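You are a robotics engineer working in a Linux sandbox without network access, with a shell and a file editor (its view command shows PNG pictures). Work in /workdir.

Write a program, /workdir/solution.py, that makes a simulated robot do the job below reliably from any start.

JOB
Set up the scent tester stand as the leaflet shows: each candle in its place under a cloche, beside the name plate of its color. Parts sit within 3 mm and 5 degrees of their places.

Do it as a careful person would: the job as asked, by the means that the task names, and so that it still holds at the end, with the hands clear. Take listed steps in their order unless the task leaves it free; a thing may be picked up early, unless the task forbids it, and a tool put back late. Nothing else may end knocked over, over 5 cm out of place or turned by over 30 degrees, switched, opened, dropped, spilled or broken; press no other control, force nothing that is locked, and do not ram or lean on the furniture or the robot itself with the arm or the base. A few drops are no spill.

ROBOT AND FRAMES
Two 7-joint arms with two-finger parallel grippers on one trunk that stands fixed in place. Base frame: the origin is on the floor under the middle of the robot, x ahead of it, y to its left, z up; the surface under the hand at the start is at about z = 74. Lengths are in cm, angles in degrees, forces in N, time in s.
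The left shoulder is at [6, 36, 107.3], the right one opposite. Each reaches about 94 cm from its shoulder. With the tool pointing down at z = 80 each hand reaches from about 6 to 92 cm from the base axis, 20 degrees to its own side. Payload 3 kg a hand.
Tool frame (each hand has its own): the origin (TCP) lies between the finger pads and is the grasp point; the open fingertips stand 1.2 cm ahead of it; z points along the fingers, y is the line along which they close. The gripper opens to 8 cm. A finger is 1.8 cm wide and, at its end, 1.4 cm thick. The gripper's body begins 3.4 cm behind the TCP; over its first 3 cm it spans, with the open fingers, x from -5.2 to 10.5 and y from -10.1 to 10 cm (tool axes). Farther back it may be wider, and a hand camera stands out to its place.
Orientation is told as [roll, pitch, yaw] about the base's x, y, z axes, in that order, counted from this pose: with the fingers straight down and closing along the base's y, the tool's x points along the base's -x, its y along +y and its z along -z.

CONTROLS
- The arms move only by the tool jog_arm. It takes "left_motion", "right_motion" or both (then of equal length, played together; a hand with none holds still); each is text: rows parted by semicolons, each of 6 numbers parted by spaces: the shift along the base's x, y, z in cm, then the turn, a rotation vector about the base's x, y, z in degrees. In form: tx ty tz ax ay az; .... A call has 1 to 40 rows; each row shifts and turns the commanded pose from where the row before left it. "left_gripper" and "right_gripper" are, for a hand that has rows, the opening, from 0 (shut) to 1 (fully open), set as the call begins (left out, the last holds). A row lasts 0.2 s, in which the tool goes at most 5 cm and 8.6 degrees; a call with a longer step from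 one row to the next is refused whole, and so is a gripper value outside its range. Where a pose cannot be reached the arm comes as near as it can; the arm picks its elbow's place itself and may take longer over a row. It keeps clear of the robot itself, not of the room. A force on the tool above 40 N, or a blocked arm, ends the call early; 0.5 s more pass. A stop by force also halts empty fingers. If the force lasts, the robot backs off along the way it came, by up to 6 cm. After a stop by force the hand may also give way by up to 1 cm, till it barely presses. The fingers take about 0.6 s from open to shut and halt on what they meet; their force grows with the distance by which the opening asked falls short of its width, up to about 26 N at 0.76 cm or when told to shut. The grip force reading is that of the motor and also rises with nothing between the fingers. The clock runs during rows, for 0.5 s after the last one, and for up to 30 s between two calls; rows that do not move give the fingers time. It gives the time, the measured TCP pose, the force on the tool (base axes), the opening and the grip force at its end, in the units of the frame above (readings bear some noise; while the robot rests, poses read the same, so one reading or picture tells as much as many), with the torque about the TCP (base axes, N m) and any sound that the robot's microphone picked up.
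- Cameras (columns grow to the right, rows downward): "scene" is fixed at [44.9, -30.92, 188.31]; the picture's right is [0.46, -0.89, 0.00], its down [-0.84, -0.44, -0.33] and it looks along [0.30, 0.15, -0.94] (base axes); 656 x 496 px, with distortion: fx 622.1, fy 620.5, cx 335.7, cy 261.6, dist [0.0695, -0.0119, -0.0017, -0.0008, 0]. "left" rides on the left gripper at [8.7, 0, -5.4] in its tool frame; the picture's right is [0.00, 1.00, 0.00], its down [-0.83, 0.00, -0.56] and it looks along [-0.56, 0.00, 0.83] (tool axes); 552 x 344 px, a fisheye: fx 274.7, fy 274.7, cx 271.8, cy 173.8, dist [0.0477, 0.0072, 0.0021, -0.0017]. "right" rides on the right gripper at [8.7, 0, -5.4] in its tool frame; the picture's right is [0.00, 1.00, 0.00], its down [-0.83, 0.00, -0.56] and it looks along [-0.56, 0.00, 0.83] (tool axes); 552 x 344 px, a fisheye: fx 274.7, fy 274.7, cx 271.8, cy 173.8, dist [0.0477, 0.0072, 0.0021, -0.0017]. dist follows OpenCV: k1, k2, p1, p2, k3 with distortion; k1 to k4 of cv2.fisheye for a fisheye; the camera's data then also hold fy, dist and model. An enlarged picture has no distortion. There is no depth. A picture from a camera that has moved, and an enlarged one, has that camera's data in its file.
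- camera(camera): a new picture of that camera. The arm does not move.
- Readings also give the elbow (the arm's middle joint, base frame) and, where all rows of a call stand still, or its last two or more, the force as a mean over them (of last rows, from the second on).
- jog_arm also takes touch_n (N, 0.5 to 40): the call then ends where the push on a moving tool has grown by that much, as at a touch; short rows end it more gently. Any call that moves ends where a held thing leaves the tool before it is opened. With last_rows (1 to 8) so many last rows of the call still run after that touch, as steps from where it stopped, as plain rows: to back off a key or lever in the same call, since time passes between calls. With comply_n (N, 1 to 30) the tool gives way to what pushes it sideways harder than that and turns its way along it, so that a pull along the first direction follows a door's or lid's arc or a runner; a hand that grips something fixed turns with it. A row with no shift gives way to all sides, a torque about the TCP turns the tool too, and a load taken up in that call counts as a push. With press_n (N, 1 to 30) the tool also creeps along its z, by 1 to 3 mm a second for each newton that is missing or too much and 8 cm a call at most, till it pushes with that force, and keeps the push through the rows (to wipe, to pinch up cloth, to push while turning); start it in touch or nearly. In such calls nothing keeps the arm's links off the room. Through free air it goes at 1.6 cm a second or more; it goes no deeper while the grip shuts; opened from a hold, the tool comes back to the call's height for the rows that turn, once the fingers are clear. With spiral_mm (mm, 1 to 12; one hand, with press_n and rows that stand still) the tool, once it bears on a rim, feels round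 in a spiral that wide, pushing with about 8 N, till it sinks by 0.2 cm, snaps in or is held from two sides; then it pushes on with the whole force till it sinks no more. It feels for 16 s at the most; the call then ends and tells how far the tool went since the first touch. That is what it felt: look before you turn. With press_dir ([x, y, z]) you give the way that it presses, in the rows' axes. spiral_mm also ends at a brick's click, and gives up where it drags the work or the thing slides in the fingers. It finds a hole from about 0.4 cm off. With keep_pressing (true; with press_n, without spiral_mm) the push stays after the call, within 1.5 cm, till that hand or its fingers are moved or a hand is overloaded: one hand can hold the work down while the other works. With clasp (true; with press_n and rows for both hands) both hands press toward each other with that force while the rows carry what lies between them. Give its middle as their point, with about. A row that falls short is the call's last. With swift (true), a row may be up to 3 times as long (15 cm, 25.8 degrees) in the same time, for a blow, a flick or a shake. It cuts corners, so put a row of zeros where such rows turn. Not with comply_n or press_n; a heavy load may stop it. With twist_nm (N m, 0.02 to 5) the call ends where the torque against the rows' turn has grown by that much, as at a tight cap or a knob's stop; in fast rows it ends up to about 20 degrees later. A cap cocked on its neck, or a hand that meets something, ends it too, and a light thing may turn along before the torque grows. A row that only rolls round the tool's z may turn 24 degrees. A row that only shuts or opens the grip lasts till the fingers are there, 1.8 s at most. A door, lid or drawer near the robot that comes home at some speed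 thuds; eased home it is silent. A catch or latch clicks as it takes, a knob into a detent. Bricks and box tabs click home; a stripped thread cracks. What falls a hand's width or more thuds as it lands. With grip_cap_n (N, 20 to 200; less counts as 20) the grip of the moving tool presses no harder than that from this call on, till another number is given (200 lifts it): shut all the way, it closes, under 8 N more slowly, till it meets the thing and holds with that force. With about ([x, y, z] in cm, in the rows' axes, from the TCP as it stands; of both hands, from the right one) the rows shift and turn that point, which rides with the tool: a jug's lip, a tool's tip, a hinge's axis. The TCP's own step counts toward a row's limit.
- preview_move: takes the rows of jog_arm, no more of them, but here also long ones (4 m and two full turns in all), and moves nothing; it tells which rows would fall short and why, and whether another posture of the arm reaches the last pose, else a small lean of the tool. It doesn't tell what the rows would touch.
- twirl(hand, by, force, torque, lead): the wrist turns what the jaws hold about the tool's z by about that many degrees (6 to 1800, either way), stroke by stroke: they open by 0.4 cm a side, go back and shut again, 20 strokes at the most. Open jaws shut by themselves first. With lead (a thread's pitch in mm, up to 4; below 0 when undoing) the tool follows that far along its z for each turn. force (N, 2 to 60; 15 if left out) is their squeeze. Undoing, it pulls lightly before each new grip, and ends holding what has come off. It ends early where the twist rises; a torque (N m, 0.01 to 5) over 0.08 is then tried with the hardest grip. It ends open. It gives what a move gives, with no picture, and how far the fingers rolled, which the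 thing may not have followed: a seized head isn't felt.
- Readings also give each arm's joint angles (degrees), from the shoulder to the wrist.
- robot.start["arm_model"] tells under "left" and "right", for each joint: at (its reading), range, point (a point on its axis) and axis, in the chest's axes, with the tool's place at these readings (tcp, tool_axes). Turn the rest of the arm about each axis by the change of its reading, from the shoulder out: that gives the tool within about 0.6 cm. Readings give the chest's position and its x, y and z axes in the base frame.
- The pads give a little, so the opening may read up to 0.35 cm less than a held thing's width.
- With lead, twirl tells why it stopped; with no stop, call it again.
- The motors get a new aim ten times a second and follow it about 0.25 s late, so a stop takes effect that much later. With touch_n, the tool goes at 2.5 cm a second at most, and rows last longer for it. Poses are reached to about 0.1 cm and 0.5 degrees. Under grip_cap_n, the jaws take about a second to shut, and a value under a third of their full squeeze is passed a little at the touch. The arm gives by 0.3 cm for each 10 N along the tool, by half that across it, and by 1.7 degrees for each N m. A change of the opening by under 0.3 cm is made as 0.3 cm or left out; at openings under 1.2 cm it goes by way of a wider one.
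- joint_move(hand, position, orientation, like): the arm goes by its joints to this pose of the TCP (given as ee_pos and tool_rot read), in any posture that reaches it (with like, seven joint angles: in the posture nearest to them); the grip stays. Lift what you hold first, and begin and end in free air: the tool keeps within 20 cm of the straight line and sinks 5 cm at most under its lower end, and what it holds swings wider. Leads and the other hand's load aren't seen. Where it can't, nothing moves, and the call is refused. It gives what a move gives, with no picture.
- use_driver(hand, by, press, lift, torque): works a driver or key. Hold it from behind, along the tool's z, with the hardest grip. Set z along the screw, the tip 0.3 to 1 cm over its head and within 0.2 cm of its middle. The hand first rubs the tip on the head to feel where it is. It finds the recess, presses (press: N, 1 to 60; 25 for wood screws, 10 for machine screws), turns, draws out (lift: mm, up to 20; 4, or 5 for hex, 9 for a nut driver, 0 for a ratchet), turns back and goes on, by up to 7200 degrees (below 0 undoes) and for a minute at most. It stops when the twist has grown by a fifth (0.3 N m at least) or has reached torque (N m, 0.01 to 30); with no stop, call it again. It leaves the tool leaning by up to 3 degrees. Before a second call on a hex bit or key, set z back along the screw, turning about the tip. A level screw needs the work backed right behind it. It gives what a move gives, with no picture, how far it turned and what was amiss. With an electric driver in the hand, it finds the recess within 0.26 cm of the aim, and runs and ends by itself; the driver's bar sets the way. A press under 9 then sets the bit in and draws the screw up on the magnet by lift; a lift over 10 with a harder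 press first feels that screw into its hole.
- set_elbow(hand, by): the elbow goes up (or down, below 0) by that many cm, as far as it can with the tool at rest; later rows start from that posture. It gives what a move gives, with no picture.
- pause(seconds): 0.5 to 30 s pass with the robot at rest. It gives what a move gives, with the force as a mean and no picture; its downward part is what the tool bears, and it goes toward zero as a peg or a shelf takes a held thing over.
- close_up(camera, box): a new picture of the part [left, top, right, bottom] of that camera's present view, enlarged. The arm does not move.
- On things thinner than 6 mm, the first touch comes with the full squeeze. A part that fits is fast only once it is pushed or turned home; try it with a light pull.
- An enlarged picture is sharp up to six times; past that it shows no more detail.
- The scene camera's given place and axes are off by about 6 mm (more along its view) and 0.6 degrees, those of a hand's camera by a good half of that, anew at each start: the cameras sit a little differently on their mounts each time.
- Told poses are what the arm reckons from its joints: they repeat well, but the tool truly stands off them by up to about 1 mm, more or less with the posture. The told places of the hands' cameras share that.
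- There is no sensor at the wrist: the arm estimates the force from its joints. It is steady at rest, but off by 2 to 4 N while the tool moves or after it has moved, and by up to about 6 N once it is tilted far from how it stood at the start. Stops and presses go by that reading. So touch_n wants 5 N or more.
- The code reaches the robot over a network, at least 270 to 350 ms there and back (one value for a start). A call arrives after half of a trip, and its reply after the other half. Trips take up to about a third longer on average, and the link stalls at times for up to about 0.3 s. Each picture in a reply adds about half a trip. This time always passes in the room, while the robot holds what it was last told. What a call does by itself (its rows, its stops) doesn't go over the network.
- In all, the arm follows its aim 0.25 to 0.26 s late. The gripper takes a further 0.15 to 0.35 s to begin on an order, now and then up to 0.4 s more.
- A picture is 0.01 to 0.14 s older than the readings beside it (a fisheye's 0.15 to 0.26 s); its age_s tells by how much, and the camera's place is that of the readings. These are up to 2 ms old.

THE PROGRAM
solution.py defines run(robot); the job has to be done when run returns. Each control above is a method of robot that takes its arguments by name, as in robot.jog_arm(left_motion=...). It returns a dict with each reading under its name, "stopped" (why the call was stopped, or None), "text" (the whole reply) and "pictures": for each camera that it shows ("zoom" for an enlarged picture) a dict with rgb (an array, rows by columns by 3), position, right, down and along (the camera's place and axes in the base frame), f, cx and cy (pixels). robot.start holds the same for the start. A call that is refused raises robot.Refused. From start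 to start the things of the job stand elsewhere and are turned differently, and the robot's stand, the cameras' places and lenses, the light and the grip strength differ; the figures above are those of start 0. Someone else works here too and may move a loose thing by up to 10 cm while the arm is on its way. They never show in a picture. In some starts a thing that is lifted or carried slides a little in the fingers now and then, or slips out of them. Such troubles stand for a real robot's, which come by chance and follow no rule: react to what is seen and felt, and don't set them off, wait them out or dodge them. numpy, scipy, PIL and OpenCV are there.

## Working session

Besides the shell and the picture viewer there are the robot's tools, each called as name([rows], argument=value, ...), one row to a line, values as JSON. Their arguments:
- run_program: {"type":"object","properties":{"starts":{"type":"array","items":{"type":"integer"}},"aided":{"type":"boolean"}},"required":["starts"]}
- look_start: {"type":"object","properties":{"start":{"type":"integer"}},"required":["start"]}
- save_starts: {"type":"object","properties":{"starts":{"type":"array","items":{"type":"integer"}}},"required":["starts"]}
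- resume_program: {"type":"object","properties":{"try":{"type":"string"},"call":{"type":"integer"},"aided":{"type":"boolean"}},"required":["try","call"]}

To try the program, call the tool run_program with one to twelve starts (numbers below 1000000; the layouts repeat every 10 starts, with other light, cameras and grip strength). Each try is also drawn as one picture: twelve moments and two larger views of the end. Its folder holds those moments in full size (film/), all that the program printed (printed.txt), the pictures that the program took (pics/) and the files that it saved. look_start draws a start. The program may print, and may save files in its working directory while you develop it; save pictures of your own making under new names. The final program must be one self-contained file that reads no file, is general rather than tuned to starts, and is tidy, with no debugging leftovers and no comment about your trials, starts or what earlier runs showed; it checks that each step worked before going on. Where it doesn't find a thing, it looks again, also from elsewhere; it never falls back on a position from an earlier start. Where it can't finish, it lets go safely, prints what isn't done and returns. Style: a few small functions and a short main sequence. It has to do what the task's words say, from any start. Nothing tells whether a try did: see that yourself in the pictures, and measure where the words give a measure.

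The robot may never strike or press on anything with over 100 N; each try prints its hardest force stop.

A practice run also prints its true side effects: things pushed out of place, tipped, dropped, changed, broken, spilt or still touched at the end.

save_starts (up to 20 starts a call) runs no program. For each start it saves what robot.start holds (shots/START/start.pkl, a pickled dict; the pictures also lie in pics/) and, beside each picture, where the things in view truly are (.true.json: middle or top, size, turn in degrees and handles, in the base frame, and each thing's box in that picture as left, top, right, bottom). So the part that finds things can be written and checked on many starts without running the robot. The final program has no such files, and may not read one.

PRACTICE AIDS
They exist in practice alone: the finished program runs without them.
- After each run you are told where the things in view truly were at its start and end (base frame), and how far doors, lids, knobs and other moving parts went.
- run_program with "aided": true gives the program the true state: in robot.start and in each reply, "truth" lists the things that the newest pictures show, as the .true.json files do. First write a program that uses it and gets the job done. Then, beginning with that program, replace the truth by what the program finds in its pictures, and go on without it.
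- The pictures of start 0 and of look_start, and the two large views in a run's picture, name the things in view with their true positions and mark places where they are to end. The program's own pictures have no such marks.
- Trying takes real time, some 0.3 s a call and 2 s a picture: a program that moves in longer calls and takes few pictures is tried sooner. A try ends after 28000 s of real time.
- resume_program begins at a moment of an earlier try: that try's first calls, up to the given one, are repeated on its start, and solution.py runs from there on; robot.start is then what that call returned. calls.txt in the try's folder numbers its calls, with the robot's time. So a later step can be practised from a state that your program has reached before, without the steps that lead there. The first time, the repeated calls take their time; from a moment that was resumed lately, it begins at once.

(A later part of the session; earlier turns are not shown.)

```bash
cd /workdir && cat src/b_fit.py src/c_search.py; cat devlog.py
```

```text
# ---------------------------------------------------------------- fitting the kit's edges to pictures

PEAKS = 6  # edges kept for each piece
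BLUR = 0.05  # how far off an edge a piece may lie and still count


class View:
    """A picture, the pose T of its camera, and the hands that may hide things in it."""

    def __init__(self, hand, picture, mount=np.eye(4), screens=()):
        self.hand, self.lens, self.screens = hand, picture, list(screens)
        self.told = pose(picture["position"], np.transpose([picture[k] for k in ("right", "down", "along")]))
        self.T = self.told @ mount
        self.image = cv2.GaussianBlur(picture["rgb"].astype(np.float32), (0, 0), 0.8)

    def project(self, points):
        lens, p = self.lens, apply(inv(self.T), points)
        if lens.get("model") == "fisheye":
            r = norm(p[..., :2]) + 1e-9
            t = np.arctan2(r, p[..., 2])
            scale = t * np.polyval([*lens["dist"][::-1], 1], np.minimum(t * t, 1.7)) / r
        else:
            scale = 1 / np.maximum(p[..., 2], 1e-3)
        return p[..., :2] * scale[..., None] * [lens["f"], lens.get("fy", lens["f"])] + [lens["cx"], lens["cy"]]

    def holds(self, pixels, margin=3):
        return ((pixels > margin) & (pixels < np.array(self.image.shape[1::-1]) - 1 - margin)).all(-1)

    def sample(self, pixels, image=None):
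        image = self.image if image is None else image
        rows = np.clip(pixels, -9, 9999).astype(np.float32).reshape(len(pixels), -1, 2)
        values = cv2.remap(image, rows, None, cv2.INTER_LINEAR, borderMode=cv2.BORDER_REPLICATE)
        return values.reshape(pixels.shape[:-1] + image.shape[2:])


def outline(part, eye):
    """Short pieces of a part's edges, and of its round faces where they turn away from the eye."""
    points, normals = part.shape.skin
    rays = unit(points - apply(inv(part.T), eye))
    grazing = np.flatnonzero(np.abs((rays * normals).sum(-1)) < 0.06)
    grazing = grazing[np.unique(np.round(points[grazing] / 0.5), axis=0, return_index=True)[1]]
    along = 0.2 * np.cross(normals[grazing], rays[grazing])
    return apply(part.T, np.r_[part.shape.pieces, np.stack([points[grazing] - along, points[grazing] + along], 1)])


def insight(view, part, solids):
    """How firmly the edges that a view would show fix a part's place, as a matrix."""
    eye = view.T[:3, 3]
    pieces = outline(part, eye)
    middle = pieces.mean(1)
    shown = view.holds(view.project(middle)) & ~solids.hide(eye, middle)
    across = np.cross(pieces[:, 1] - pieces[:, 0], unit(middle - eye))[shown]
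    return across.T @ unit(across)


def find_edges(view, part, solids, reach):
    """For each piece in sight: its middle, the direction across it, and the offsets and strengths of edges near it."""
    pieces = outline(part, view.T[:3, 3])
    ends = view.project(pieces)
    shown = view.holds(ends).all(-1) & (norm(ends[:, 1] - ends[:, 0]) > 1.5)
    shown[shown] = ~solids.hide(view.T[:3, 3], pieces[shown].mean(1))
    if not shown.any():
        return np.zeros((0, 3)), np.zeros((0, 3)), np.zeros((0, PEAKS)), np.zeros((0, PEAKS))
    pieces, middle = pieces[shown], pieces[shown].mean(1)
    line = view.project(np.linspace(pieces[:, 0], pieces[:, 1], 9, axis=1)[:, 1:-1])
    normal = unit(line[:, -1] - line[:, 0]) @ [[0, 1], [-1, 0]]
    nudged = view.project(middle[:, None] + 0.01 * np.eye(3)) - view.project(middle)[:, None]
    slope = (nudged * normal[:, None]).sum(-1)
    scale = 100 * norm(slope)[:, None]
    width = int(reach * np.median(scale)) + PEAKS
    steps = np.arange(-width, width + 1.0)
    profile = view.sample(line[:, :, None] + steps[:, None] * normal[:, None, None]).mean(1)
    change = norm((profile[:, 2:] - profile[:, :-2]) / (profile[:, 2:] + profile[:, :-2] + 30))
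    before, here, after = change[:, :-2], change[:, 1:-1], change[:, 2:]
    offset = (steps[2:-2] + (after - before) / (2 * np.maximum(2 * here - before - after, 1e-9))) / scale
    strength = (here > before) * (here >= after) * here ** 2 / (here ** 2 + part.shape.faint ** 2)
    best = np.argsort(-strength / (1 + (offset / reach) ** 2), axis=1)[:, :PEAKS]
    sharp = BLUR / (0.7 * BLUR + 0.35 / scale)
    offset, strength = np.take_along_axis(offset, best, 1), np.take_along_axis(strength, best, 1)
    return middle, sharp * unit(slope), sharp * offset, strength


def best_step(J, offset, strength, so_far, reach, starts):
    """The step that brings most pieces onto edges, by narrowing robust least squares from several starts."""
    steps = np.random.default_rng(0).normal(size=(starts, J.shape[1])) * np.linspace(0, 1.5, starts)[:, None]
    for width in np.geomspace(max(reach / 5, BLUR), BLUR, 10):
        miss = offset - (steps @ J.T)[..., None]
        belief = strength * np.exp(-0.5 * np.minimum(miss / width, 9) ** 2)
        support = belief.sum(-1)
        weight = belief / (support[..., None] + 0.3) / width ** 2
        A = (J.T * weight.sum(-1)[:, None]) @ J + np.eye(J.shape[1])
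        steps = np.linalg.solve(A, ((weight * offset).sum(-1) @ J - so_far)[..., None])[..., 0]
    best = np.argmax(np.log(support + 0.3).sum(-1) - 0.5 * norm(steps + so_far) ** 2)
    return steps[best], np.minimum(support[best], 1)


def fit(freedoms, parts, views, others=(), reach=1.0):
    """Moves parts and cameras till the parts' edges lie on those in the views. Gives the share that does, by part.

    A freedom is (things, spread) for things that each move alike in their own axes, or (things, spread, pivot)
    for things that move as one. The spread says how far each shift and turn may be expected to go.
    """
    so_far = np.zeros(6 * len(freedoms))
    for reach, starts in ((reach, 100), (min(reach, 0.4), 1), (0.2, 1)):
        rows, owners = [], []
        for view in views:
            solids = Solids([part for part in parts if not part.clear] + [*others, *view.screens])
            for part in parts:
                middle, across, offset, strength = find_edges(view, part, solids, reach)
                J = np.zeros((len(middle), len(freedoms), 6))
                for k, (things, spread, *pivot) in enumerate(freedoms):
                    for thing in {part, view} & set(things):
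                        T = pivot[0] if pivot else thing.T
                        turn = np.radians(np.cross(middle - T[:3, 3], across))
                        J[:, k] = np.c_[across @ T[:3, :3], turn @ T[:3, :3]] * spread * (1 if thing is part else -1)
                rows.append((J.reshape(len(J), len(so_far)), offset, strength))
                owners += [part] * len(J)
        if not owners:
            return dict.fromkeys(parts, 0.0)
        step, support = best_step(*map(np.concatenate, zip(*rows)), so_far, reach, starts)
        so_far += step
        for (things, spread, *pivot), u in zip(freedoms, step.reshape(-1, 6)):
            for thing in things:
                T = pivot[0] if pivot else thing.T
                thing.T = T @ twist(u * spread) @ inv(T) @ thing.T
    owned = {part: support[[owner is part for owner in owners]] for part in parts}
    return {part: values.sum() / (len(values) + 4) for part, values in owned.items()}


# ---------------------------------------------------------------- searching the table

CELL = 0.4
GRID = np.stack(np.meshgrid(np.arange(53, 98, CELL), np.arange(-85, 65, CELL), [0.0], indexing="ij"), -1)[:, :, 0]
TINTS = {  # log of red to green, of blue to green and of green, each against the table's grey
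    "base": (0.3, -0.25, -0.6), "tier": (0.2, -0.35, 0.42), "header": (-0.07, -0.1, -0.95),
    "purple": (0.28, 0.42, -0.1), "green": (-0.3, -0.54, 0.15), "yellow": (0.18, -0.95, 0.4), "pink": (0.43, 0.04, 0.1)}
FOOT = {"side": 0.5, "header": 0.6, "plate": 0.6}  # how high these stand in their racks
LEVELS = {  # the heights at which these show their colour; other things are found by their outline
    "base": [1.5], "tier": [1.1], "candle": [2.3], "header": [2.6, 4.6], "plate": [1.4, 4.3], "lying plate": [0.25]}
YAWS = {"base": range(0, 180, 4), "tier": range(-90, 90, 3), "side": (-96, -90, -84), "header": range(-108, -71, 6),
        "plate": range(-120, -59, 15), "lying plate": range(0, 90, 10), "lying candle": range(0, 360, 20),
        "lying cloche": range(0, 360, 20)}
ALIKE = {"base": (0, 180), "lying plate": (0, 90, 180, 270)}  # turns that only a close fit tells apart


def in_sight(view, points):
    pixels = view.project(points)
    return pixels, view.holds(pixels) & ~Solids(view.screens).hide(view.T[:3, 3], points).reshape(points.shape[:-1])


def likeness(view, tint, table, shade=0.4):
    """For each pixel, how near its colour is to a tint."""
    logs = np.log(view.image + 4)
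    pixels, shown = in_sight(view, GRID[::3, ::3] + table * UP)
    samples = view.sample(pixels, logs)[shown]
    grey = samples[np.argsort(np.abs(samples[:, 0] - samples[:, 2]))[:len(samples) // 2]]
    miss = (logs - np.median(grey, 0)) @ [[1, 0, 0], [-1, -1, 1], [0, 1, 0]] - tint
    return np.exp(-0.5 * norm(miss / [0.1, 0.07 + 0.2 * abs(tint[1]), shade]) ** 2).astype(np.float32)


def jitters(count, shift, turn):
    """Random moves of a plate about its middle; the first is none."""
    steps = np.random.default_rng(0).normal(size=(count, 6)) * np.repeat([shift, turn], 3)
    return [np.eye(4)] + [pose(2 * UP) @ twist(step) @ pose(-2 * UP) for step in steps[1:]]


class Paint:
    """Where some views show a plate's colour, leaving out what is hidden or is the candle of that colour."""
    SPOTS = np.array([(x, 0, z, 1) for x in np.linspace(-1.8, 1.8, 5) for z in (0.4, 1, 1.6, 3.7)]  # x, y, z, weight
                     + [(x, 0, z, -0.6) for x in (-1.5, 0, 1.5) for z in (-0.6, 2.7, 4.6)]
                     + [(x, 0, z, -0.6) for x in (-2.8, 2.8) for z in (0.5, 2, 3.5)])

    def __init__(self, colour, views, others, level):
        self.sights = [(view, likeness(view, TINTS[colour], level, shade=0.9)) for view in views]
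        self.solids, self.twins = Solids(others), [Solids([part]) for part in others if part.colour == colour]

    def votes(self, points):
        """For each point, how much of the colour the views show there, and how many views show the point."""
        total, count = 0, len(self.sights) * (self.solids.distance(points) < -0.2).reshape(points.shape[:-1])
        for view, image in self.sights:
            eye, (pixels, shown) = view.T[:3, 3], in_sight(view, points)
            for solids, ends in [(self.solids, points)] + [(twin, 2 * points - eye) for twin in self.twins]:
                shown &= ~solids.hide(eye, ends).reshape(shown.shape)
            total, count = total + view.sample(pixels, image) * shown, count + shown
        return np.array([total, count])

    def scores(self, poses, votes=None):
        """How well a plate at each of some poses has its colour where it should, and not on its label or round it."""
        spots = self.SPOTS[:, :3] @ poses[:, :3, :3].transpose(0, 2, 1) + poses[:, None, :3, 3]
        total, count = (votes or self.votes)(spots)
        return total @ self.SPOTS[:, 3] / (count @ (self.SPOTS[:, 3] > 0) + 20)

    def tumbled(self, places):
        """The likeliest poses of a plate that has come to rest in any way, at any of some places."""
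        total, count = self.votes(places)
        best = places.reshape(-1, 3)[np.argsort(-total / (count + 1), axis=None)[:25]]
        middle = best[(norm(best - best[:, None]) < 2.5).sum(1).argmax()]
        cube = self.votes(middle + (np.indices((41, 41, 41)).transpose(1, 2, 3, 0) - 20) / 4)

        def votes(points):
            i, j, k = np.clip(np.rint((points - middle) * 4).astype(int) + 20, 0, 40).transpose(2, 0, 1)
            return cube[:, i, j, k]

        poses = pose(middle - 2 * UP) @ jitters(30000, 1, 150)
        for kept, shift, turn in ((600, 0.4, 15), (200, 0.2, 8), (60, 0.1, 4)):
            tried = poses[np.argsort(-self.scores(poses, votes))[:kept], None] @ jitters(50, shift, turn)
            poses = tried[range(kept), self.scores(tried.reshape(-1, 4, 4), votes).reshape(kept, -1).argmax(1)]
        found = []
        for T in poses[np.argsort(-self.scores(poses, votes))]:
            if all(T[:3, 2] @ other[:3, 2] < 0.95 or abs(T[:3, 1] @ other[:3, 1]) < 0.95 for other in found):
                found.append(T if T[0, 1] > T[2, 1] else T @ flat(0, 0, 0, 180))  # its back is down or away
        return [T @ about((0, 0, 2), "y", turn) for T in found[:4] for turn in (0, 180)]


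def colour_scores(model, views, level, yaws):
    """For each yaw and place, how well a part's colour fills its body and stays out of its surroundings."""
    images = [likeness(view, TINTS[model.colour or model.kind], level) for view in views]
    steps = np.arange(-45, 46) * CELL
    patch = np.stack(np.meshgrid(steps, steps, [0.0], indexing="ij"), -1)[:, :, 0]
    scores, heights = np.zeros((len(yaws), *GRID.shape[:2])), LEVELS[posture(model.kind, model.T)]
    for height in heights:
        sights = [in_sight(view, GRID + (level + height) * UP) for view in views]
        votes = sum(view.sample(pixels, image) * shown for view, image, (pixels, shown) in zip(views, images, sights))
        votes = votes / (sum(shown for _, shown in sights) + 0.3)
        for score, yaw in zip(scores, yaws):
            body = Solids([Part(model.kind, flat(0, 0, -height, yaw) @ model.T)])
            away = body.distance(patch).reshape(patch.shape[:2])
            inside, around = away < 0.2, (away > 0.5) & (away < 1.7)
            score += cv2.filter2D(votes, -1, inside / inside.sum() - around / around.sum(), borderType=0)
    return scores / len(heights)


def edge_scores(model, views, level, yaws, area):
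    """For each yaw and each place in an area, how well the pictures' edges run along a part's outline."""
    scores, counts = np.zeros((2, len(yaws), *GRID.shape[:2]))
    for view in views:
        dy, dx = np.gradient(np.log(view.image + 15), axis=(0, 1))
        xx, xy, yy = (cv2.GaussianBlur(a.sum(-1), (0, 0), 0.8) for a in (dx * dx, dx * dy, dy * dy))
        grain = np.dstack([yy - xx, -2 * xy]) / (xx + yy + model.shape.faint ** 2)[..., None]
        shown = in_sight(view, GRID + (level + 3) * UP)[1] & area
        for (k, yaw), i, j in product(enumerate(yaws), *(range(0, size, 20) for size in area.shape)):
            tile = np.s_[i:i + 20, j:j + 20]
            if shown[tile].any():
                middle = GRID[tile].mean((0, 1))
                pieces = outline(Part(model.kind, flat(*middle[:2], level, yaw) @ model.T), view.T[:3, 3])
                run = np.diff(view.project(pieces), axis=1)[:, 0]
                angle, weight = 2 * np.arctan2(run[:, 1], run[:, 0]), shown[tile] * norm(run).sum()
                found = view.sample(view.project(GRID[tile][:, :, None] - middle + pieces.mean(1)), grain)
                scores[k][tile] += weight * (found * np.c_[np.cos(angle), np.sin(angle)]).sum(-1).mean(-1)
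                counts[k][tile] += weight
    return scores / (counts + 30)


def region(near):
    """The places on the grid that are near a point, or all."""
    return norm((GRID - near)[..., :2]) < 14 if near is not None else np.ones(GRID.shape[:2], bool)


def search(model, views, level, others, near=None):
    """The likeliest poses, with scores, of a part that rests like the model on the others at some level."""
    under, over = (Solids(others).distance(GRID + (level + z) * UP).reshape(GRID.shape[:2]) for z in (-0.3, 1.5))
    area = (under < 0) & (over > 1.3) & region(near)
    name, hits = posture(model.kind, model.T), []
    yaws = YAWS.get(name, [-90])
    if name in LEVELS:
        scores = area * colour_scores(model, views, level, yaws)
    else:
        scores = area * edge_scores(model, views, level, yaws, area)
    for _ in range(2):
        k, i, j = np.unravel_index(scores.argmax(), scores.shape)
        if scores.max() > 0.15:
            hits += [(flat(*GRID[i, j, :2], level, yaws[k] + turn) @ model.T, scores.max())
                     for turn in ALIKE.get(name, [0])]
        scores[:, norm(GRID - GRID[i, j]) < 3] = 0
    return hits


# ======================= DEV ONLY
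import pickle as _pk, time as _tm, base64 as _b64, traceback as _tb
np.set_printoptions(precision=2, suppress=True, linewidth=200)
_print = print; _LOG = open('log.txt', 'w', buffering=1)
def print(*a):
    _print(*a, file=_LOG)
    if _D.loud and not str(a[0]).startswith((' ', 'add', 'plan', '===', 'table', 'checkp')): _print(*a)
class _D: all = False; loud = True; n = 0; truth = []; ck = []; fits = []; depth = 0; step = 0; bench = None
def _tp(T): return np.r_[T[:3, 3], Rotation.from_matrix(T[:3, :3]).as_euler('xyz', degrees=True)]
class _Robot:
    def __init__(s, r):
        s.r = r; s.start = r.start; s.Refused = r.Refused
        if _RESUME:
            _D.n = _RESUME[-1]['n']; a, b = s.camera(camera='left'), s.camera(camera='right')
            s.start = {**r.start, **b, 'pictures': {**a['pictures'], **b['pictures']}}
    def __getattr__(s, k):
        def f(**a):
            out = getattr(s.r, k)(**a); _D.n += 1
            for p in out.get('pictures', {}).values(): p['call'] = _D.n
            if out.get('truth'): _D.truth = out['truth']
            if k == 'jog_arm' and _D.verbose:
                h = 'left' if 'left_motion' in a else 'right'
                if a.get('touch_n') or a.get(h + '_gripper') == 0 or _D.all: print(f'    #{_D.n} jog {h[0]}', out[h + '_ee_pos'], 'F', out[h + '_contact_force'], 'gap', out[h + '_finger_gap'], out[h + '_gripper_force'])
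            if out.get('stopped'):
                h = 'left' if 'left_motion' in a else 'right'
                print(f'   #{_D.n} STOP', str(out['stopped'])[:90], out[h + '_ee_pos'], out[h + '_contact_force'])
            snd = [l for l in out.get('text', '').split('\n') if 'sound' in l.lower() or 'heard' in l.lower()]
            if snd: print(f'   #{_D.n} SOUND', snd)
            return out
        return f
def _vs_truth(part):
    things = _D.truth['things'] if isinstance(_D.truth, dict) else _D.truth
    key = {'side': 'stepped', 'header': 'header'}.get(part.kind, part.kind)
    ts = [t for t in things if key in t['name'] and (not part.colour or part.colour in t['name'])]
    if not ts: return ''
    c = apply(part.T, [0, 0, ts[0]['size'][2] / 2]); t = min(ts, key=lambda t: norm(c - t['centre']))
    if norm(c - t['centre']) > 15: return ''
    return f" dT={c - t['centre']} dyaw={0 if part.round else (yaw_of(part.T) - t['yaw'] + 90) % 180 - 90:.1f} tilt={t['tilt']}"
def _lite(p): return (p.kind, p.colour, p.T.copy(), p.shape.solids if p.kind == 'hand' else None)
_fit = fit
def fit(freedoms, parts, views, others=(), reach=1.0):
    rec = dict(n=_D.n, parts=[_lite(p) for p in parts], others=[_lite(p) for p in others], reach=reach,
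               views=[(v.hand, {k: x for k, x in v.lens.items() if k != 'rgb'}, v.T.copy(), [_lite(p) for p in v.screens]) for v in views],
               freedoms=[([('p', parts.index(t)) if t in parts else ('v', views.index(t)) for t in f[0] if t in parts or t in views], *[np.array(x) for x in f[1:]]) for f in freedoms])
    out = _fit(freedoms, parts, views, others, reach)
    rec.update(after=[p.T.copy() for p in parts], vafter=[v.T.copy() for v in views], share=[out[p] for p in parts]); _D.fits.append(rec)
    return out
def _wrap(owner, name, after=None, before=None):
    f = getattr(owner, name) if owner else globals()[name]
    def g(*a, **k):
        c = before(*a, **k) if before else None
        r = f(*a, **k)
        if after: after(r, c, *a, **k)
        return r
    setattr(owner, name, g) if owner else globals().__setitem__(name, g)
def _log_measure(r, T0, b, part, hand, *a, **k):
    print(f'  #{_D.n} f{len(_D.fits) - 1} measure {part.name} at {_tp(part.T)} moved {between(T0, part.T)} sh', ' '.join(f'{v:.2f}' for v in r.values()), f'gap {b.gap(hand)}' + _vs_truth(part))
def _log_refit(r, T0, b, part, views, *a, **k):
    if len(views) < 3: print(f'  #{_D.n} f{len(_D.fits) - 1} refit {part.name} at {_tp(part.T)} moved {between(T0, part.T)[[0, 1, 5]]} sh {r:.2f}' + _vs_truth(part))
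    else: _D.last = getattr(_D, 'last', []) + [round(float(r), 2)]
def _log_add(r, c, b, part, views):
    print(f'add {part.name} {_tp(part.T)} {_D.last} nv={len(views)}' + _vs_truth(part)); _D.last = []
def _log_plan(r, t0, b, part, ways, end, *a, **k):
    start = part.T
    if r: print(f'plan {part.name} ->{end[:3, 3]}', r and f'{r.hand} cost {r.cost:.2f} {tuple(round(float(x), 2) for x in r.hold[:6])} tool0 {bearing(start @ r.start @ r.grip)} tool1 {bearing(end @ r.end @ r.grip)}', f'{_tm.process_time() - t0:.1f}s')
def _log_error(r, c, part, goal, *a):
    if _D.verbose: print(f'      err {r} {between(goal, part.T)}')
_D.verbose = True
def _log_follow(r, c, b, hand, poses, *a, **k):
    if not r and not b.readings['stopped']: print(f'   #{_D.n} MISS {hand} {between(b.tool(hand), poses[-1])} to {bearing(poses[-1])} q {b.readings[hand + "_joint angles"]}', repr(b.readings.get('text', ''))[:300])
_wrap(Arms, 'follow', _log_follow)
_wrap(Bench, 'measure', _log_measure, lambda b, part, *a, **k: part.T.copy())
_wrap(Bench, 'refit', _log_refit, lambda b, part, *a, **k: part.T.copy())
_wrap(Bench, 'add', _log_add)
_wrap(Bench, 'find_again', lambda r, c, b, part: (print(f'  #{_D.n} FOUND {part.name} {_tp(part.T)} {getattr(_D, "last", 0)}' + _vs_truth(part)), setattr(_D, 'last', [])))
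_wrap(Bench, 'calibrate', lambda r, c, b, *a: print('table', round(b.table, 2), [_tp(m) for m in b.mount.values()]))
_wrap(None, 'plan_move', _log_plan, lambda *a, **k: _tm.process_time())
_wrap(None, 'near', _log_error)
_wrap(Bench, 'travel', lambda r, c, b, hand, T, *a, **k: print(f'     #{_D.n} q {hand[0]} {np.round(b.readings[hand + "_joint angles"])} at {bearing(T).round()}') if _D.verbose else None)
_wrap(Bench, 'low_way', lambda r, t0, b, hand, T, load: print(f'   way {load.name} foot z', np.round([P[2, 3] - b.tool(hand)[2, 3] + load.T[2, 3] - b.table for P in r[1][::3] + [T]]).astype(int), f'{_tm.process_time() - t0:.1f}s'), lambda *a: _tm.process_time())
_wrap(Bench, 'unwind', lambda r, c, b, hand: print(f'  #{_D.n} UNWIND {hand} {c} -> {b.readings[hand + "_joint angles"]}'), lambda b, hand: b.readings[hand + "_joint angles"])
_wrap(Bench, 'viewpoint', lambda r, c, b, hand, part, place, *a: print(f'  view {part.name} {hand} eye {(apply(r, CAMERA) - place[:3, 3]).round()} {bearing(r).round()}'))
_wrap(None, 'ease_out', lambda *a: setattr(_D, 'all', False), lambda *a: setattr(_D, 'all', True))
_wrap(None, 'plan_push', lambda r, c, b, part: print('plan push', r and (r[0], bearing(r[1]), r[2][:3, 3])))
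def _log_look(r, c, b, parts):
    for p in parts: print(f'  #{_D.n} f{len(_D.fits) - len(parts) + parts.index(p)} look {p.name} off {_tp(inv(p.seat()) @ p.T)} sh {r[p]:.2f}' + _vs_truth(p))
_wrap(Bench, 'look_over', _log_look)
_wrap(None, 'plan_nudge', lambda r, c, b, part, seat: print('Nudge', part.name, r and (r[0], bearing(r[1]), r[2][:3, 3])))
def _save():
    _pk.dump(dict(ck=_D.ck, fits=_D.fits), open('dev.pkl', 'wb'))
def _state(b): return dict(parts=[_lite(p)[:3] for p in b.parts], stand=[b.parts.index(p) for p in b.stand], mount=dict(b.mount), table=b.table, n=_D.n)
def _top(owner, name):
    f = getattr(owner, name) if owner else globals()[name]
    def g(b, *a, **k):
        if _D.depth: return f(b, *a, **k)
        i = _D.step; _D.step += 1
        if _RESUME and i < len(_RESUME):
            if i == 0:
                s = _RESUME[-1]; b.parts = [Part(kd, T, c) for kd, c, T in s['parts']]; b.stand = [b.parts[0]]; b.mount = s['mount']; b.table = s['table']
            b.stand[:] = [b.parts[j] for j in _RESUME[i]['stand']]; _D.ck.append(_RESUME[i])
            if name == 'install': p = b.stand[-1]; p.seat, p.supports, p.care = a[1], a[2], 3 if p.kind == 'plate' else 1
            return b.stand[-1]
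        if i >= _STOP: raise SystemExit
        _D.depth += 1
        print(f'=== step {i} {name} {getattr(a[0], "name", a) if a else ""} call {_D.n} t={b.readings["t"]:.0f} cpu={_tm.process_time():.0f}')
        try: r = f(b, *a, **k)
        finally: _D.depth -= 1
        _D.ck.append(_state(b))
        return r
    setattr(owner, name, g) if owner else globals().__setitem__(name, g)
for _o, _n in ((Bench, 'survey'), (None, 'slide_base'), (None, 'put_aside'), (None, 'install'), (None, 'inspect')): _top(_o, _n)
def _judge(robot):
    t = robot.camera(camera='scene').get('truth')
    if not t: return
    t = t['things'] if isinstance(t, dict) else t
    b = [x for x in t if 'base' in x['name']][0]; B = flat(*b['centre'][:2], b['centre'][2] - .8, b['yaw']); out = []
    if abs((b['yaw'] + 90 + 180) % 360 - 180) > 90: B = B @ flat(0, 0, 0, 180)
    G = {'stepped': [(s * 12, 2.2, 9.5) for s in (-1, 1)], 'tier': [(0, -2.8, 5.1), (0, 3.92, 9.9)], 'header': [(0, 8.8, 17.7)], 'cup': [(0, -8.6, 2.1)]}
    P = {'green': (1, -2.8, 4.5), 'purple': (-1, -2.8, 4.5), 'pink': (1, 3.92, 9.3), 'yellow': (-1, 3.92, 9.3)}
    G['cloche'] = [(8.3 * x, y, z + 1.2 + 3.25) for x, y, z in P.values()]
    for c, (x, y, z) in P.items(): G[c + ' name'] = [(2.8 * x, y, z + 2.4)]; G[c + ' tester'] = [(8.3 * x, y, z + 1.8)]
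    for x in t:
        for k, g in G.items():
            if k in x['name']:
                e = apply(inv(B), x['centre']) - np.array(g); e = e[norm(e).argmin()]; out.append((round(float(norm(e)), 2), k, x['tilt']))
    print('END worst', sorted(out)[::-1][:3], len(out), 'tilt', max(o[2] for o in out))
_run = run
def run(robot):
    try: _run(_Robot(robot)); _judge(robot)
    except SystemExit: pass
    except Exception: print(_tb.format_exc()[-700:])
    finally: _save(); print('checkpoints', [c['n'] for c in _D.ck], f'cpu={_tm.process_time():.0f}')
```

```bash
cd /workdir && for s in 284 285 288 293; do echo "#### $s"; grep -n -B6 "was stopped on its way" runs/049_start$s/log.txt | grep -v '^[0-9]*-plan ' | cut -c1-220 | head -24; done
```

```text
#### 284
48-  #38 f43 refit cloche at [ 62.62 -43.34  73.85  -0.01   0.03 -90.21] moved [ 0.08 -0.2   0.03] sh 0.47 dT=[ 0.12 -0.04 -0.1 ] dyaw=0.0 tilt=0
49-    #40 jog r [58.86, -27.38, 76.31] F [-0.9, 1.2, 4.1] gap 4.5 0.0
50-    #41 jog r [58.87, -27.39, 76.29] F [-0.3, 1.6, 4.5] gap 3.56 18.2
51-  #43 f44 measure cup at [ 58.78 -27.25  78.01   0.38  -0.42   0.27] moved [-0.07  0.07  0.09  0.38 -0.21 -0.03] sh 0.75 gap 3.56
52-   way cup foot z [4 6 6 9 9 7 5 5] 0.2s
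53-   #44 STOP stopped in row 8 (right hand): the held thing left the tool; the commanded pose is now the [59.09, -33.84, 82.57] [-0.9, 3.9, 2.5]
54:Trying again: the right hand was stopped on its way.
#### 285
488-  #438 f180 refit cloche at [ 85.27 -37.25  73.92  -0.02   0.09 -89.71] moved [-0.13  0.06  0.44] sh 0.43
489-    #440 jog r [64.02, -28.84, 80.0] F [2.0, -1.5, 1.2] gap 2.35 0.1
490-    #441 jog r [63.97, -28.88, 80.01] F [2.6, -1.0, 1.6] gap 1.43 18.9
491-  #443 f181 measure cloche at [ 63.88 -28.88  78.02  -0.1    0.29  30.01] moved [-0.04 -0.    0.07 -0.17 -0.11  0.01] sh 0.75 gap 1.43 dT=[-0.21 -0.16  1.17] dyaw=0.0 tilt=3
492-   way cloche foot z [ 9 13 16 16 16 14 14 11] 0.6s
493-   #444 STOP stopped in row 1 (right hand): the held thing left the tool; the commanded pose is now the [63.94, -28.86, 84.27] [0.3, -1.2, -2.7]
494:Trying again: the right hand was stopped on its way.
#### 288
46-  #37 f41 refit purple candle at [ 73.06   8.21  73.77  -0.06   0.01 -90.03] moved [ 0.07 -0.02 -0.11] sh 0.55 dT=[ 0.06 -0.09 -0.23] dyaw=0.0 tilt=0
47-    #39 jog l [72.22, -0.26, 75.67] F [-0.9, 0.4, -0.5] gap 4.61 0.1
48-    #40 jog l [72.24, -0.28, 75.68] F [-1.5, 0.0, -0.3] gap 3.8 20.1
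49-  #42 f42 measure yellow candle at [ 72.51  -0.35  77.87   0.46   0.63 -30.63] moved [ 0.07 -0.    0.14  0.39  0.74  0.07] sh 0.78 gap 3.8 dT=[ 0.22 -0.16 -0.03] dyaw=0.0 tilt=0
50-   way yellow candle foot z [4 6 6 5 5 5 5 5 5] 0.2s
51-   #43 STOP stopped in row 10 (left hand): the held thing left the tool; the commanded pose is now the [68.47, 9.83, 81.22] [-0.2, -0.7, -0.4]
52:Trying again: the left hand was stopped on its way.
--
68-  #61 f59 refit purple candle at [ 73.26   8.52  73.77  -0.06  -0.   -90.14] moved [ 0.27  0.29 -0.23] sh 0.53 dT=[ 0.06 -0.08 -0.23] dyaw=0.0 tilt=0
69-    #63 jog l [69.59, 5.76, 75.83] F [0.1, 1.3, 2.1] gap 4.61 0.0
70-    #64 jog l [69.58, 5.76, 75.82] F [0.1, 1.3, 2.2] gap 3.77 20.2
71-  #66 f60 measure yellow candle at [69.94  5.84 77.96  0.06  0.91 14.74] moved [ 0.11  0.02  0.03 -0.05  0.83  0.04] sh 0.79 gap 3.77 dT=[ 0.26  0.04 -0.04] dyaw=0.0 tilt=0
72-   way yellow candle foot z [6 5 5 5 5 5 5] 0.2s
73-   #67 STOP stopped in row 5 (left hand): the held thing left the tool; the commanded pose is now the  [68.89, 6.49, 81.9] [0.5, 0.4, -0.3]
74:Trying again: the left hand was stopped on its way.
#### 293
196-      err True [-0.06 -0.06  0.01 -0.01 -0.01  0.04]
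197-    #161 jog l [75.92, 37.24, 75.62] F [1.1, -0.2, 0.6] gap 6.57 0.1
198-    #162 jog l [75.98, 37.23, 75.5] F [0.6, 0.2, 0.5] gap 5.76 20.7
199-  #164 f93 measure tier at [77.91 37.61 78.   -0.69  0.38  9.02] moved [ 0.    0.06  0.06 -0.71  0.07 -0.18] sh 0.68 gap 5.76 dT=[-0.08  0.02 -0.1 ] dyaw=0.0 tilt=0
200-   way tier foot z [ 4  5  6  7  8 13 19 22 22 22 22 21 13] 0.9s
201-   #165 STOP stopped in row 13 (left hand): the held thing left the tool; the commanded pose is now the [74.78, 25.43, 81.98] [0.5, 1.2, 0.4]
202:Trying again: the left hand was stopped on its way.
```

```bash
cd /workdir && python lg.py 049 284 'step 1[0-3] ' | head -60; python lg.py 049 285 'install cloche' | head -60
```

```text
##### 284

##### 285
=== step 18 install cloche call 413 t=1157 cpu=223
   P1 ->64 -17 80 r c2.22 (0.0,1.54,0.0,0.0,4.9,0.0) t0 73 -28 80 0 -10 75 t1 64 -17 86 0 -10 14
=== step 19 install cloche call 435 t=1209 cpu=226
   P1 ->64 -1 80 r c1.53 (0.0,1.54,0.0,0.0,4.9,0.0) t0 64 -29 80 0 0 29 t1 64 -1 86 0 0 29
   #444 STOP row 1 (right hand): the held thing left the tool; the commanded pose is now the [63.94, -28.86, 84.27] [0.3, -1.2, -2.7]
! the right hand was stopped on its way.
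  #486 F cloche 80 -26 78 -118 1 108 dT=[-0.04 -0.04 -0.01] dyaw=0.0 tilt=118
   push ('right',([72,-25,75,0.,-30.,77]),([77,-27,75]))
! there was no room to take the cloche.
  #505 F base 67 -9 74 0 -0 -91 dT=[-0.05 0.02 -0.11] dyaw=-0.3 tilt=0
  #542 F cloche 97 24 77 -120 -1 -55
   push []
! there was no room to take the cloche.
  #570 F cloche 95 26 78 -117 -0 -157
   push []
! there was no room to take the cloche.
  #598 F cloche 95 26 78 -119 -1 -150
   push []
! there was no room to take the cloche.
  #629 F cloche 95 26 78 -118 -0 -152
   push []
! there was no room to take the cloche.
  #657 F cloche 95 26 78 -119 0 -152
   push []
! there was no room to take the cloche.
  #688 F cloche 97 26 78 -111 0 -164
   push []
! there was no room to take the cloche.
The stand is not finished, as the cloche could not be moved. Still to be placed: cup, cloche, cloche, cloche.
END worst [(26.79, 'cloche', 0), (24.42, 'cloche', 0), (18.04, 'cloche', 118)] 15 tilt 118
```

```bash
cd /workdir && python lg.py 049 286 | head -50; python lg.py 049 282 | head -24
```

```text
##### 286
=== step 0 survey  call 0 t=0 cpu=0
=== step 1 slide_base base call 35 t=88 cpu=134
   P2 ->59 -31 74 r c1.47 (0.0,1.54,0.0,0.0,4.9,0.0) t0 59 -24 80 0 0 14 t1 59 -31 80 0 0 0
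! the fingers missed the base's well.
  #77 F base 68 -9 74 0 0 -90 dT=[-0.03 0.04 -0.11] dyaw=-0.1 tilt=0
=== step 2 put_aside header call 87 t=288 cpu=148
   P1 ->57 -9 76 r c5.86 (0.0,0.6,12.2,0.0,2.1,0.0) t0 91 -21 78 25 0 -90 t1 57 -21 79 0 0 -90
   #93 STOP row 14 (right hand): the held thing left the tool; the commanded pose is now th [89.17, -21.43, 81.97] [-1.0, -0.4, 0.1]
! the header is not in the fingers.
The stand is not finished, as the header is not to be seen in a state in which it can be taken. Still to be placed: tier, tier, green candle, purple c
END worst [(55.75, 'tier', 0), (49.16, 'pink tester', 0), (40.24, 'tier', 0)] 15 tilt 114
##### 282
=== step 0 survey  call 0 t=0 cpu=0
=== step 1 slide_base base call 35 t=86 cpu=134
   P1 ->71 -33 74 r c1.47 (0.0,1.54,0.0,0.0,4.9,0.0) t0 59 -25 80 0 0 15 t1 71 -33 80 0 0 0
=== step 2 put_aside header call 59 t=193 cpu=137
   P1 ->56 -9 76 r c5.85 (0.0,0.6,12.2,0.0,2.1,0.0) t0 91 -21 78 25 0 -90 t1 57 -21 79 0 0 -90
   #65 STOP row 14 (right hand): the force on the tool passed its limit at 48 N (the readin [90.15, -21.29, 80.65] [6.8, -0.6, 0.8]
! the header is not in the fingers.
  #74 F header 91 -9 75 -0 -0 -90 dT=[ 0.03 0.05 -0.08] dyaw=-0.3 tilt=0
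   P1 ->56 -9 76 r c5.80 (0.0,0.6,12.2,0.0,2.1,0.0) t0 91 -21 78 25 0 -90 t1 57 -21 79 0 0 -90
=== step 3 install side call 88 t=293 cpu=151
   P1 ->69 3 74 r c2.44 (90.0,0.9,0.0,0.3,7.0,0.7) t0 76 -44 83 0 -18 0 t1 69 3 83 0 -18 0
=== step 4 install side call 116 t=362 cpu=152
   P1 ->68 -20 74 r c2.38 (90.0,0.9,0.0,0.3,7.0,0.7) t0 76 -51 83 0 -18 0 t1 69 -20 83 0 -18 3
=== step 5 install tier call 142 t=438 cpu=153
   P1 ->63 -8 79 l c1.33 (0.0,5.8,0.0,0.0,0.25,0.0) t0 77 26 75 0 0 3 t1 63 -8 80 0 0 -86
=== step 6 install tier call 166 t=502 cpu=156
   P1 ->69 -8 83 l c1.15 (0.0,5.8,0.0,0.0,0.25,0.0) t0 75 41 75 0 0 29 t1 69 -8 85 0 0 -86
=== step 7 install header call 190 t=565 cpu=158
   P1 ->59 26 74 l c1.17 (0.0,3.8,-0.25,0.0,0.7,0.0) t0 57 8 76 0 0 105 t1 59 26 76 0 0 -15
! there was no room to take the header.
  #232 F header 56 -9 76 0 0 -88 dT=[ 0.06 0.07 -0.07] dyaw=-0.4 tilt=0
   P3 ->74 -8 89 l c2.47 (180.0,0.6,0.0,0.0,1.0,1.0) t0 68 36 76 0 10 90 t1 74 -8 92 0 10 94
=== step 8 install green plate call 269 t=848 cpu=168
```

```bash
cd /workdir && python lg.py 049 284 | tail -42; python lg.py 049 288 'install (green|purple) plate' | head -50
```

```text
   P1 ->64 -14 78 l c1.28 (0.0,5.8,0.0,0.0,0.25,0.0) t0 76 22 75 0 0 4 t1 64 -14 80 0 0 -91
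=== step 6 install tier call 164 t=486 cpu=162
   P1 ->71 -14 83 l c1.68 (0.0,5.8,0.0,0.0,0.25,0.0) t0 71 33 75 0 -10 -3 t1 71 -14 85 0 -10 -91
=== step 7 install header call 188 t=546 cpu=164
   P1 ->76 -14 89 r c1.61 (180.0,0.6,0.0,0.0,1.0,1.0) t0 57 -14 78 0 0 89 t1 76 -14 92 0 0 89
=== step 8 install green plate call 211 t=602 cpu=166
   P1 ->64 -17 79 l c5.17 (90.0,4.4,0.0,0.0,1.8,2.62) t0 84 5 78 0 -18 0 t1 64 -17 82 0 -18 -1
=== step 9 install purple plate call 235 t=661 cpu=167
   P1 ->64 -11 79 l c3.83 (0.0,0.3,0.0,0.0,1.8,2.62) t0 79 6 77 0 0 -90 t1 64 -11 82 0 0 -91
   #258 STOP row 2 (left hand): it sank and bears again, or is held from two sides; the comm [64.02, -11.46, 81.85] [1.1, -0.9, 2.9]
! the purple plate does not go home.
  #324 F base 67 -14 74 0 -0 -91 dT=[ 0.05 0.07 -0.16] dyaw=0.1 tilt=0
  #333 F purple plate 79 5 75 -89 0 -88 dT=[-0.03 0.02 0.02] dyaw=-0.4 tilt=90
   P59 ->59 20 74 l c3.15 (180.0,4.0,0.0,0.0,0.08,0.0) t0 81 5 77 -1 18 91 t1 59 18 75 0 18 0
   push ('left',([82,9,76,-0.,-15.,1]),([82,4,76]))
! there was no room to take the purple plate.
  #353 F purple plate 79 4 76 -90 1 -97 dT=[-0.02 -0.08 0.01] dyaw=0.3 tilt=90
   P19 ->72 20 74 l c7.08 (0.0,4.0,-2.0,0.0,0.08,2.0) t0 81 6 77 0 -29 -97 t1 74 22 75 0 -30 -90
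   push []
! there was no room to take the purple plate.
  #366 F purple plate 79 4 76 -90 1 -97 dT=[-0.03 -0.06 0.04] dyaw=0.2 tilt=90
   P19 ->72 20 74 l c7.05 (0.0,4.0,-2.0,0.0,0.08,2.0) t0 81 6 77 0 -29 -97 t1 74 22 75 0 -30 -90
   push []
! there was no room to take the purple plate.
  #379 F purple plate 79 4 76 -90 1 -97 dT=[-0.02 -0.08 0.04] dyaw=0.2 tilt=90
   P19 ->72 20 74 l c7.07 (0.0,4.0,-2.0,0.0,0.08,2.0) t0 81 6 77 0 -29 -97 t1 74 22 75 0 -30 -90
   push []
! there was no room to take the purple plate.
  #392 F purple plate 79 4 76 -90 1 -97 dT=[-0.02 -0.08 0.04] dyaw=0.3 tilt=90
   P19 ->72 20 74 l c7.05 (0.0,4.0,-2.0,0.0,0.08,2.0) t0 81 6 77 0 -29 -97 t1 74 22 75 0 -30 -90
   push []
! there was no room to take the purple plate.
  #405 F purple plate 79 4 76 -90 1 -97 dT=[-0.04 -0.08 0.03] dyaw=0.2 tilt=90
   P19 ->72 20 74 l c7.07 (0.0,4.0,-2.0,0.0,0.08,2.0) t0 81 6 77 0 -29 -97 t1 74 22 75 0 -30 -90
   push []
! there was no room to take the purple plate.
  #418 F purple plate 79 4 76 -90 1 -97 dT=[-0.02 -0.08 0.01] dyaw=0.3 tilt=90
   P19 ->72 20 74 l c7.09 (0.0,4.0,-2.0,0.0,0.08,2.0) t0 81 6 77 0 -29 -97 t1 74 22 75 0 -30 -90
   push []
! there was no room to take the purple plate.
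The stand is not finished, as the purple plate could not be moved. Still to be placed: green candle, purple candle, pink candle, yellow candle, purple
END worst [(34.95, 'green tester', 0), (33.41, 'pink name', 0), (30.34, 'pink tester', 0)] 15 tilt 90
##### 288
=== step 8 install green plate call 248 t=792 cpu=189
   P1 ->64 -22 79 l c6.75 (90.0,4.4,0.0,0.0,1.8,2.62) t0 85 0 78 0 -30 1 t1 64 -22 82 0 -31 0
=== step 9 install purple plate call 272 t=853 cpu=191
   P1 ->64 -17 79 l c7.53 (0.0,0.3,0.0,0.0,2.4,3.88) t0 79 0 78 0 -18 -90 t1 64 -17 83 0 -11 -90
   #292 STOP row 2 (left hand): it sank and bears again, or is held from two sides; the comm [64.09, -17.31, 82.74] [-1.3, 1.0, -0.4]
   #305 STOP row 2 (left hand): it sank and bears again, or is held from two sides; the comm [64.02, -17.49, 82.77] [-1.9, 1.7, -0.1]
   #318 STOP row 2 (left hand): it sank and bears again, or is held from two sides; the comm [64.03, -17.3, 82.71] [-2.3, -0.4, -0.8]
   #331 STOP row 2 (left hand): it sank and bears again, or is held from two sides; the comm [64.05, -17.35, 82.69] [-2.8, 1.4, 1.9]
! the purple plate does not go home.
  #353 F base 67 -20 74 0 -0 -90 dT=[ 0.01 -0.1 -0.2 ] dyaw=-0.5 tilt=0
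  #369 F purple plate 79 0 74 -0 0 -90 dT=[ 0.02 -0.02 -0.17] dyaw=-0.0 tilt=0
   P1 ->64 -17 79 l c4.87 (0.0,0.3,0.0,0.0,1.8,2.62) t0 79 0 78 0 -18 -90 t1 64 -17 82 1 -18 -91
=== step 10 install pink plate call 395 t=1145 cpu=200
   P1 ->71 -23 84 l c6.18 (90.0,4.4,0.0,0.0,1.8,2.62) t0 84 7 78 0 -25 2 t1 71 -22 87 -7 -25 1
=== step 11 install yellow plate call 418 t=1203 cpu=202
   P1 ->71 -17 84 l c9.69 (90.0,4.4,0.0,0.0,2.4,3.88) t0 79 7 78 0 -18 1 t1 71 -16 88 -7 -18 1
=== step 12 install green candle call 441 t=1260 cpu=206
   P1 ->64 -28 79 r c2.73 (0.0,3.8,-0.25,0.0,1.2,1.5) t0 65 3 76 0 0 60 t1 64 -28 82 0 0 29
=== step 13 install purple candle call 464 t=1327 cpu=214
   P1 ->64 -11 79 l c2.82 (0.0,3.8,-0.25,0.0,1.2,1.5) t0 73 8 76 0 0 -30 t1 64 -11 81 0 0 -31
=== step 14 install pink candle call 490 t=1411 cpu=223
   P1 ->71 -28 84 r c4.36 (0.0,3.8,-0.25,0.0,0.7,0.0) t0 59 1 76 0 -25 0 t1 70 -28 86 0 -25 30
=== step 15 install yellow candle call 516 t=1485 cpu=233
   P1 ->71 -11 84 r c4.32 (0.0,3.8,-0.25,0.0,0.7,0.0) t0 62 28 76 0 -25 45 t1 71 -11 86 0 -25 -30
=== step 16 inspect ('plate', 'candle') call 539 t=1549 cpu=240
=== step 17 install cloche call 547 t=1571 cpu=241
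   P1 ->64 -28 80 r c1.49 (0.0,1.54,0.0,0.0,4.9,0.0) t0 62 -40 80 0 0 -1 t1 64 -28 86 0 0 14
=== step 18 install cloche call 569 t=1625 cpu=243
   P1 ->64 -11 80 r c1.48 (0.0,1.54,0.0,0.0,4.9,0.0) t0 82 -37 80 0 0 0 t1 64 -12 86 0 -1 29
=== step 19 install cloche call 593 t=1690 cpu=247
   P1 ->71 -28 84 r c1.70 (0.0,1.54,0.0,0.0,4.9,0.0) t0 71 -43 80 0 0 -46 t1 71 -28 91 0 0 0
=== step 20 install cloche call 616 t=1752 cpu=249
   P1 ->71 -12 84 r c1.61 (0.0,1.54,0.0,0.0,4.9,0.0) t0 61 -56 80 0 0 -16 t1 71 -12 91 0 0 0
=== step 21 install cup call 639 t=1813 cpu=253
   P1 ->58 -20 74 r c1.66 (0.0,3.6,0.0,0.0,1.2,0.0) t0 72 -69 76 0 -10 -30 t1 58 -20 77 0 -10 -1
=== step 22 inspect ('plate', 'cloche') call 663 t=1879 cpu=257
END worst [(2.4, 'cloche', 0), (0.23, 'cloche', 0), (0.22, 'cloche', 0)] 13 tilt 0
```

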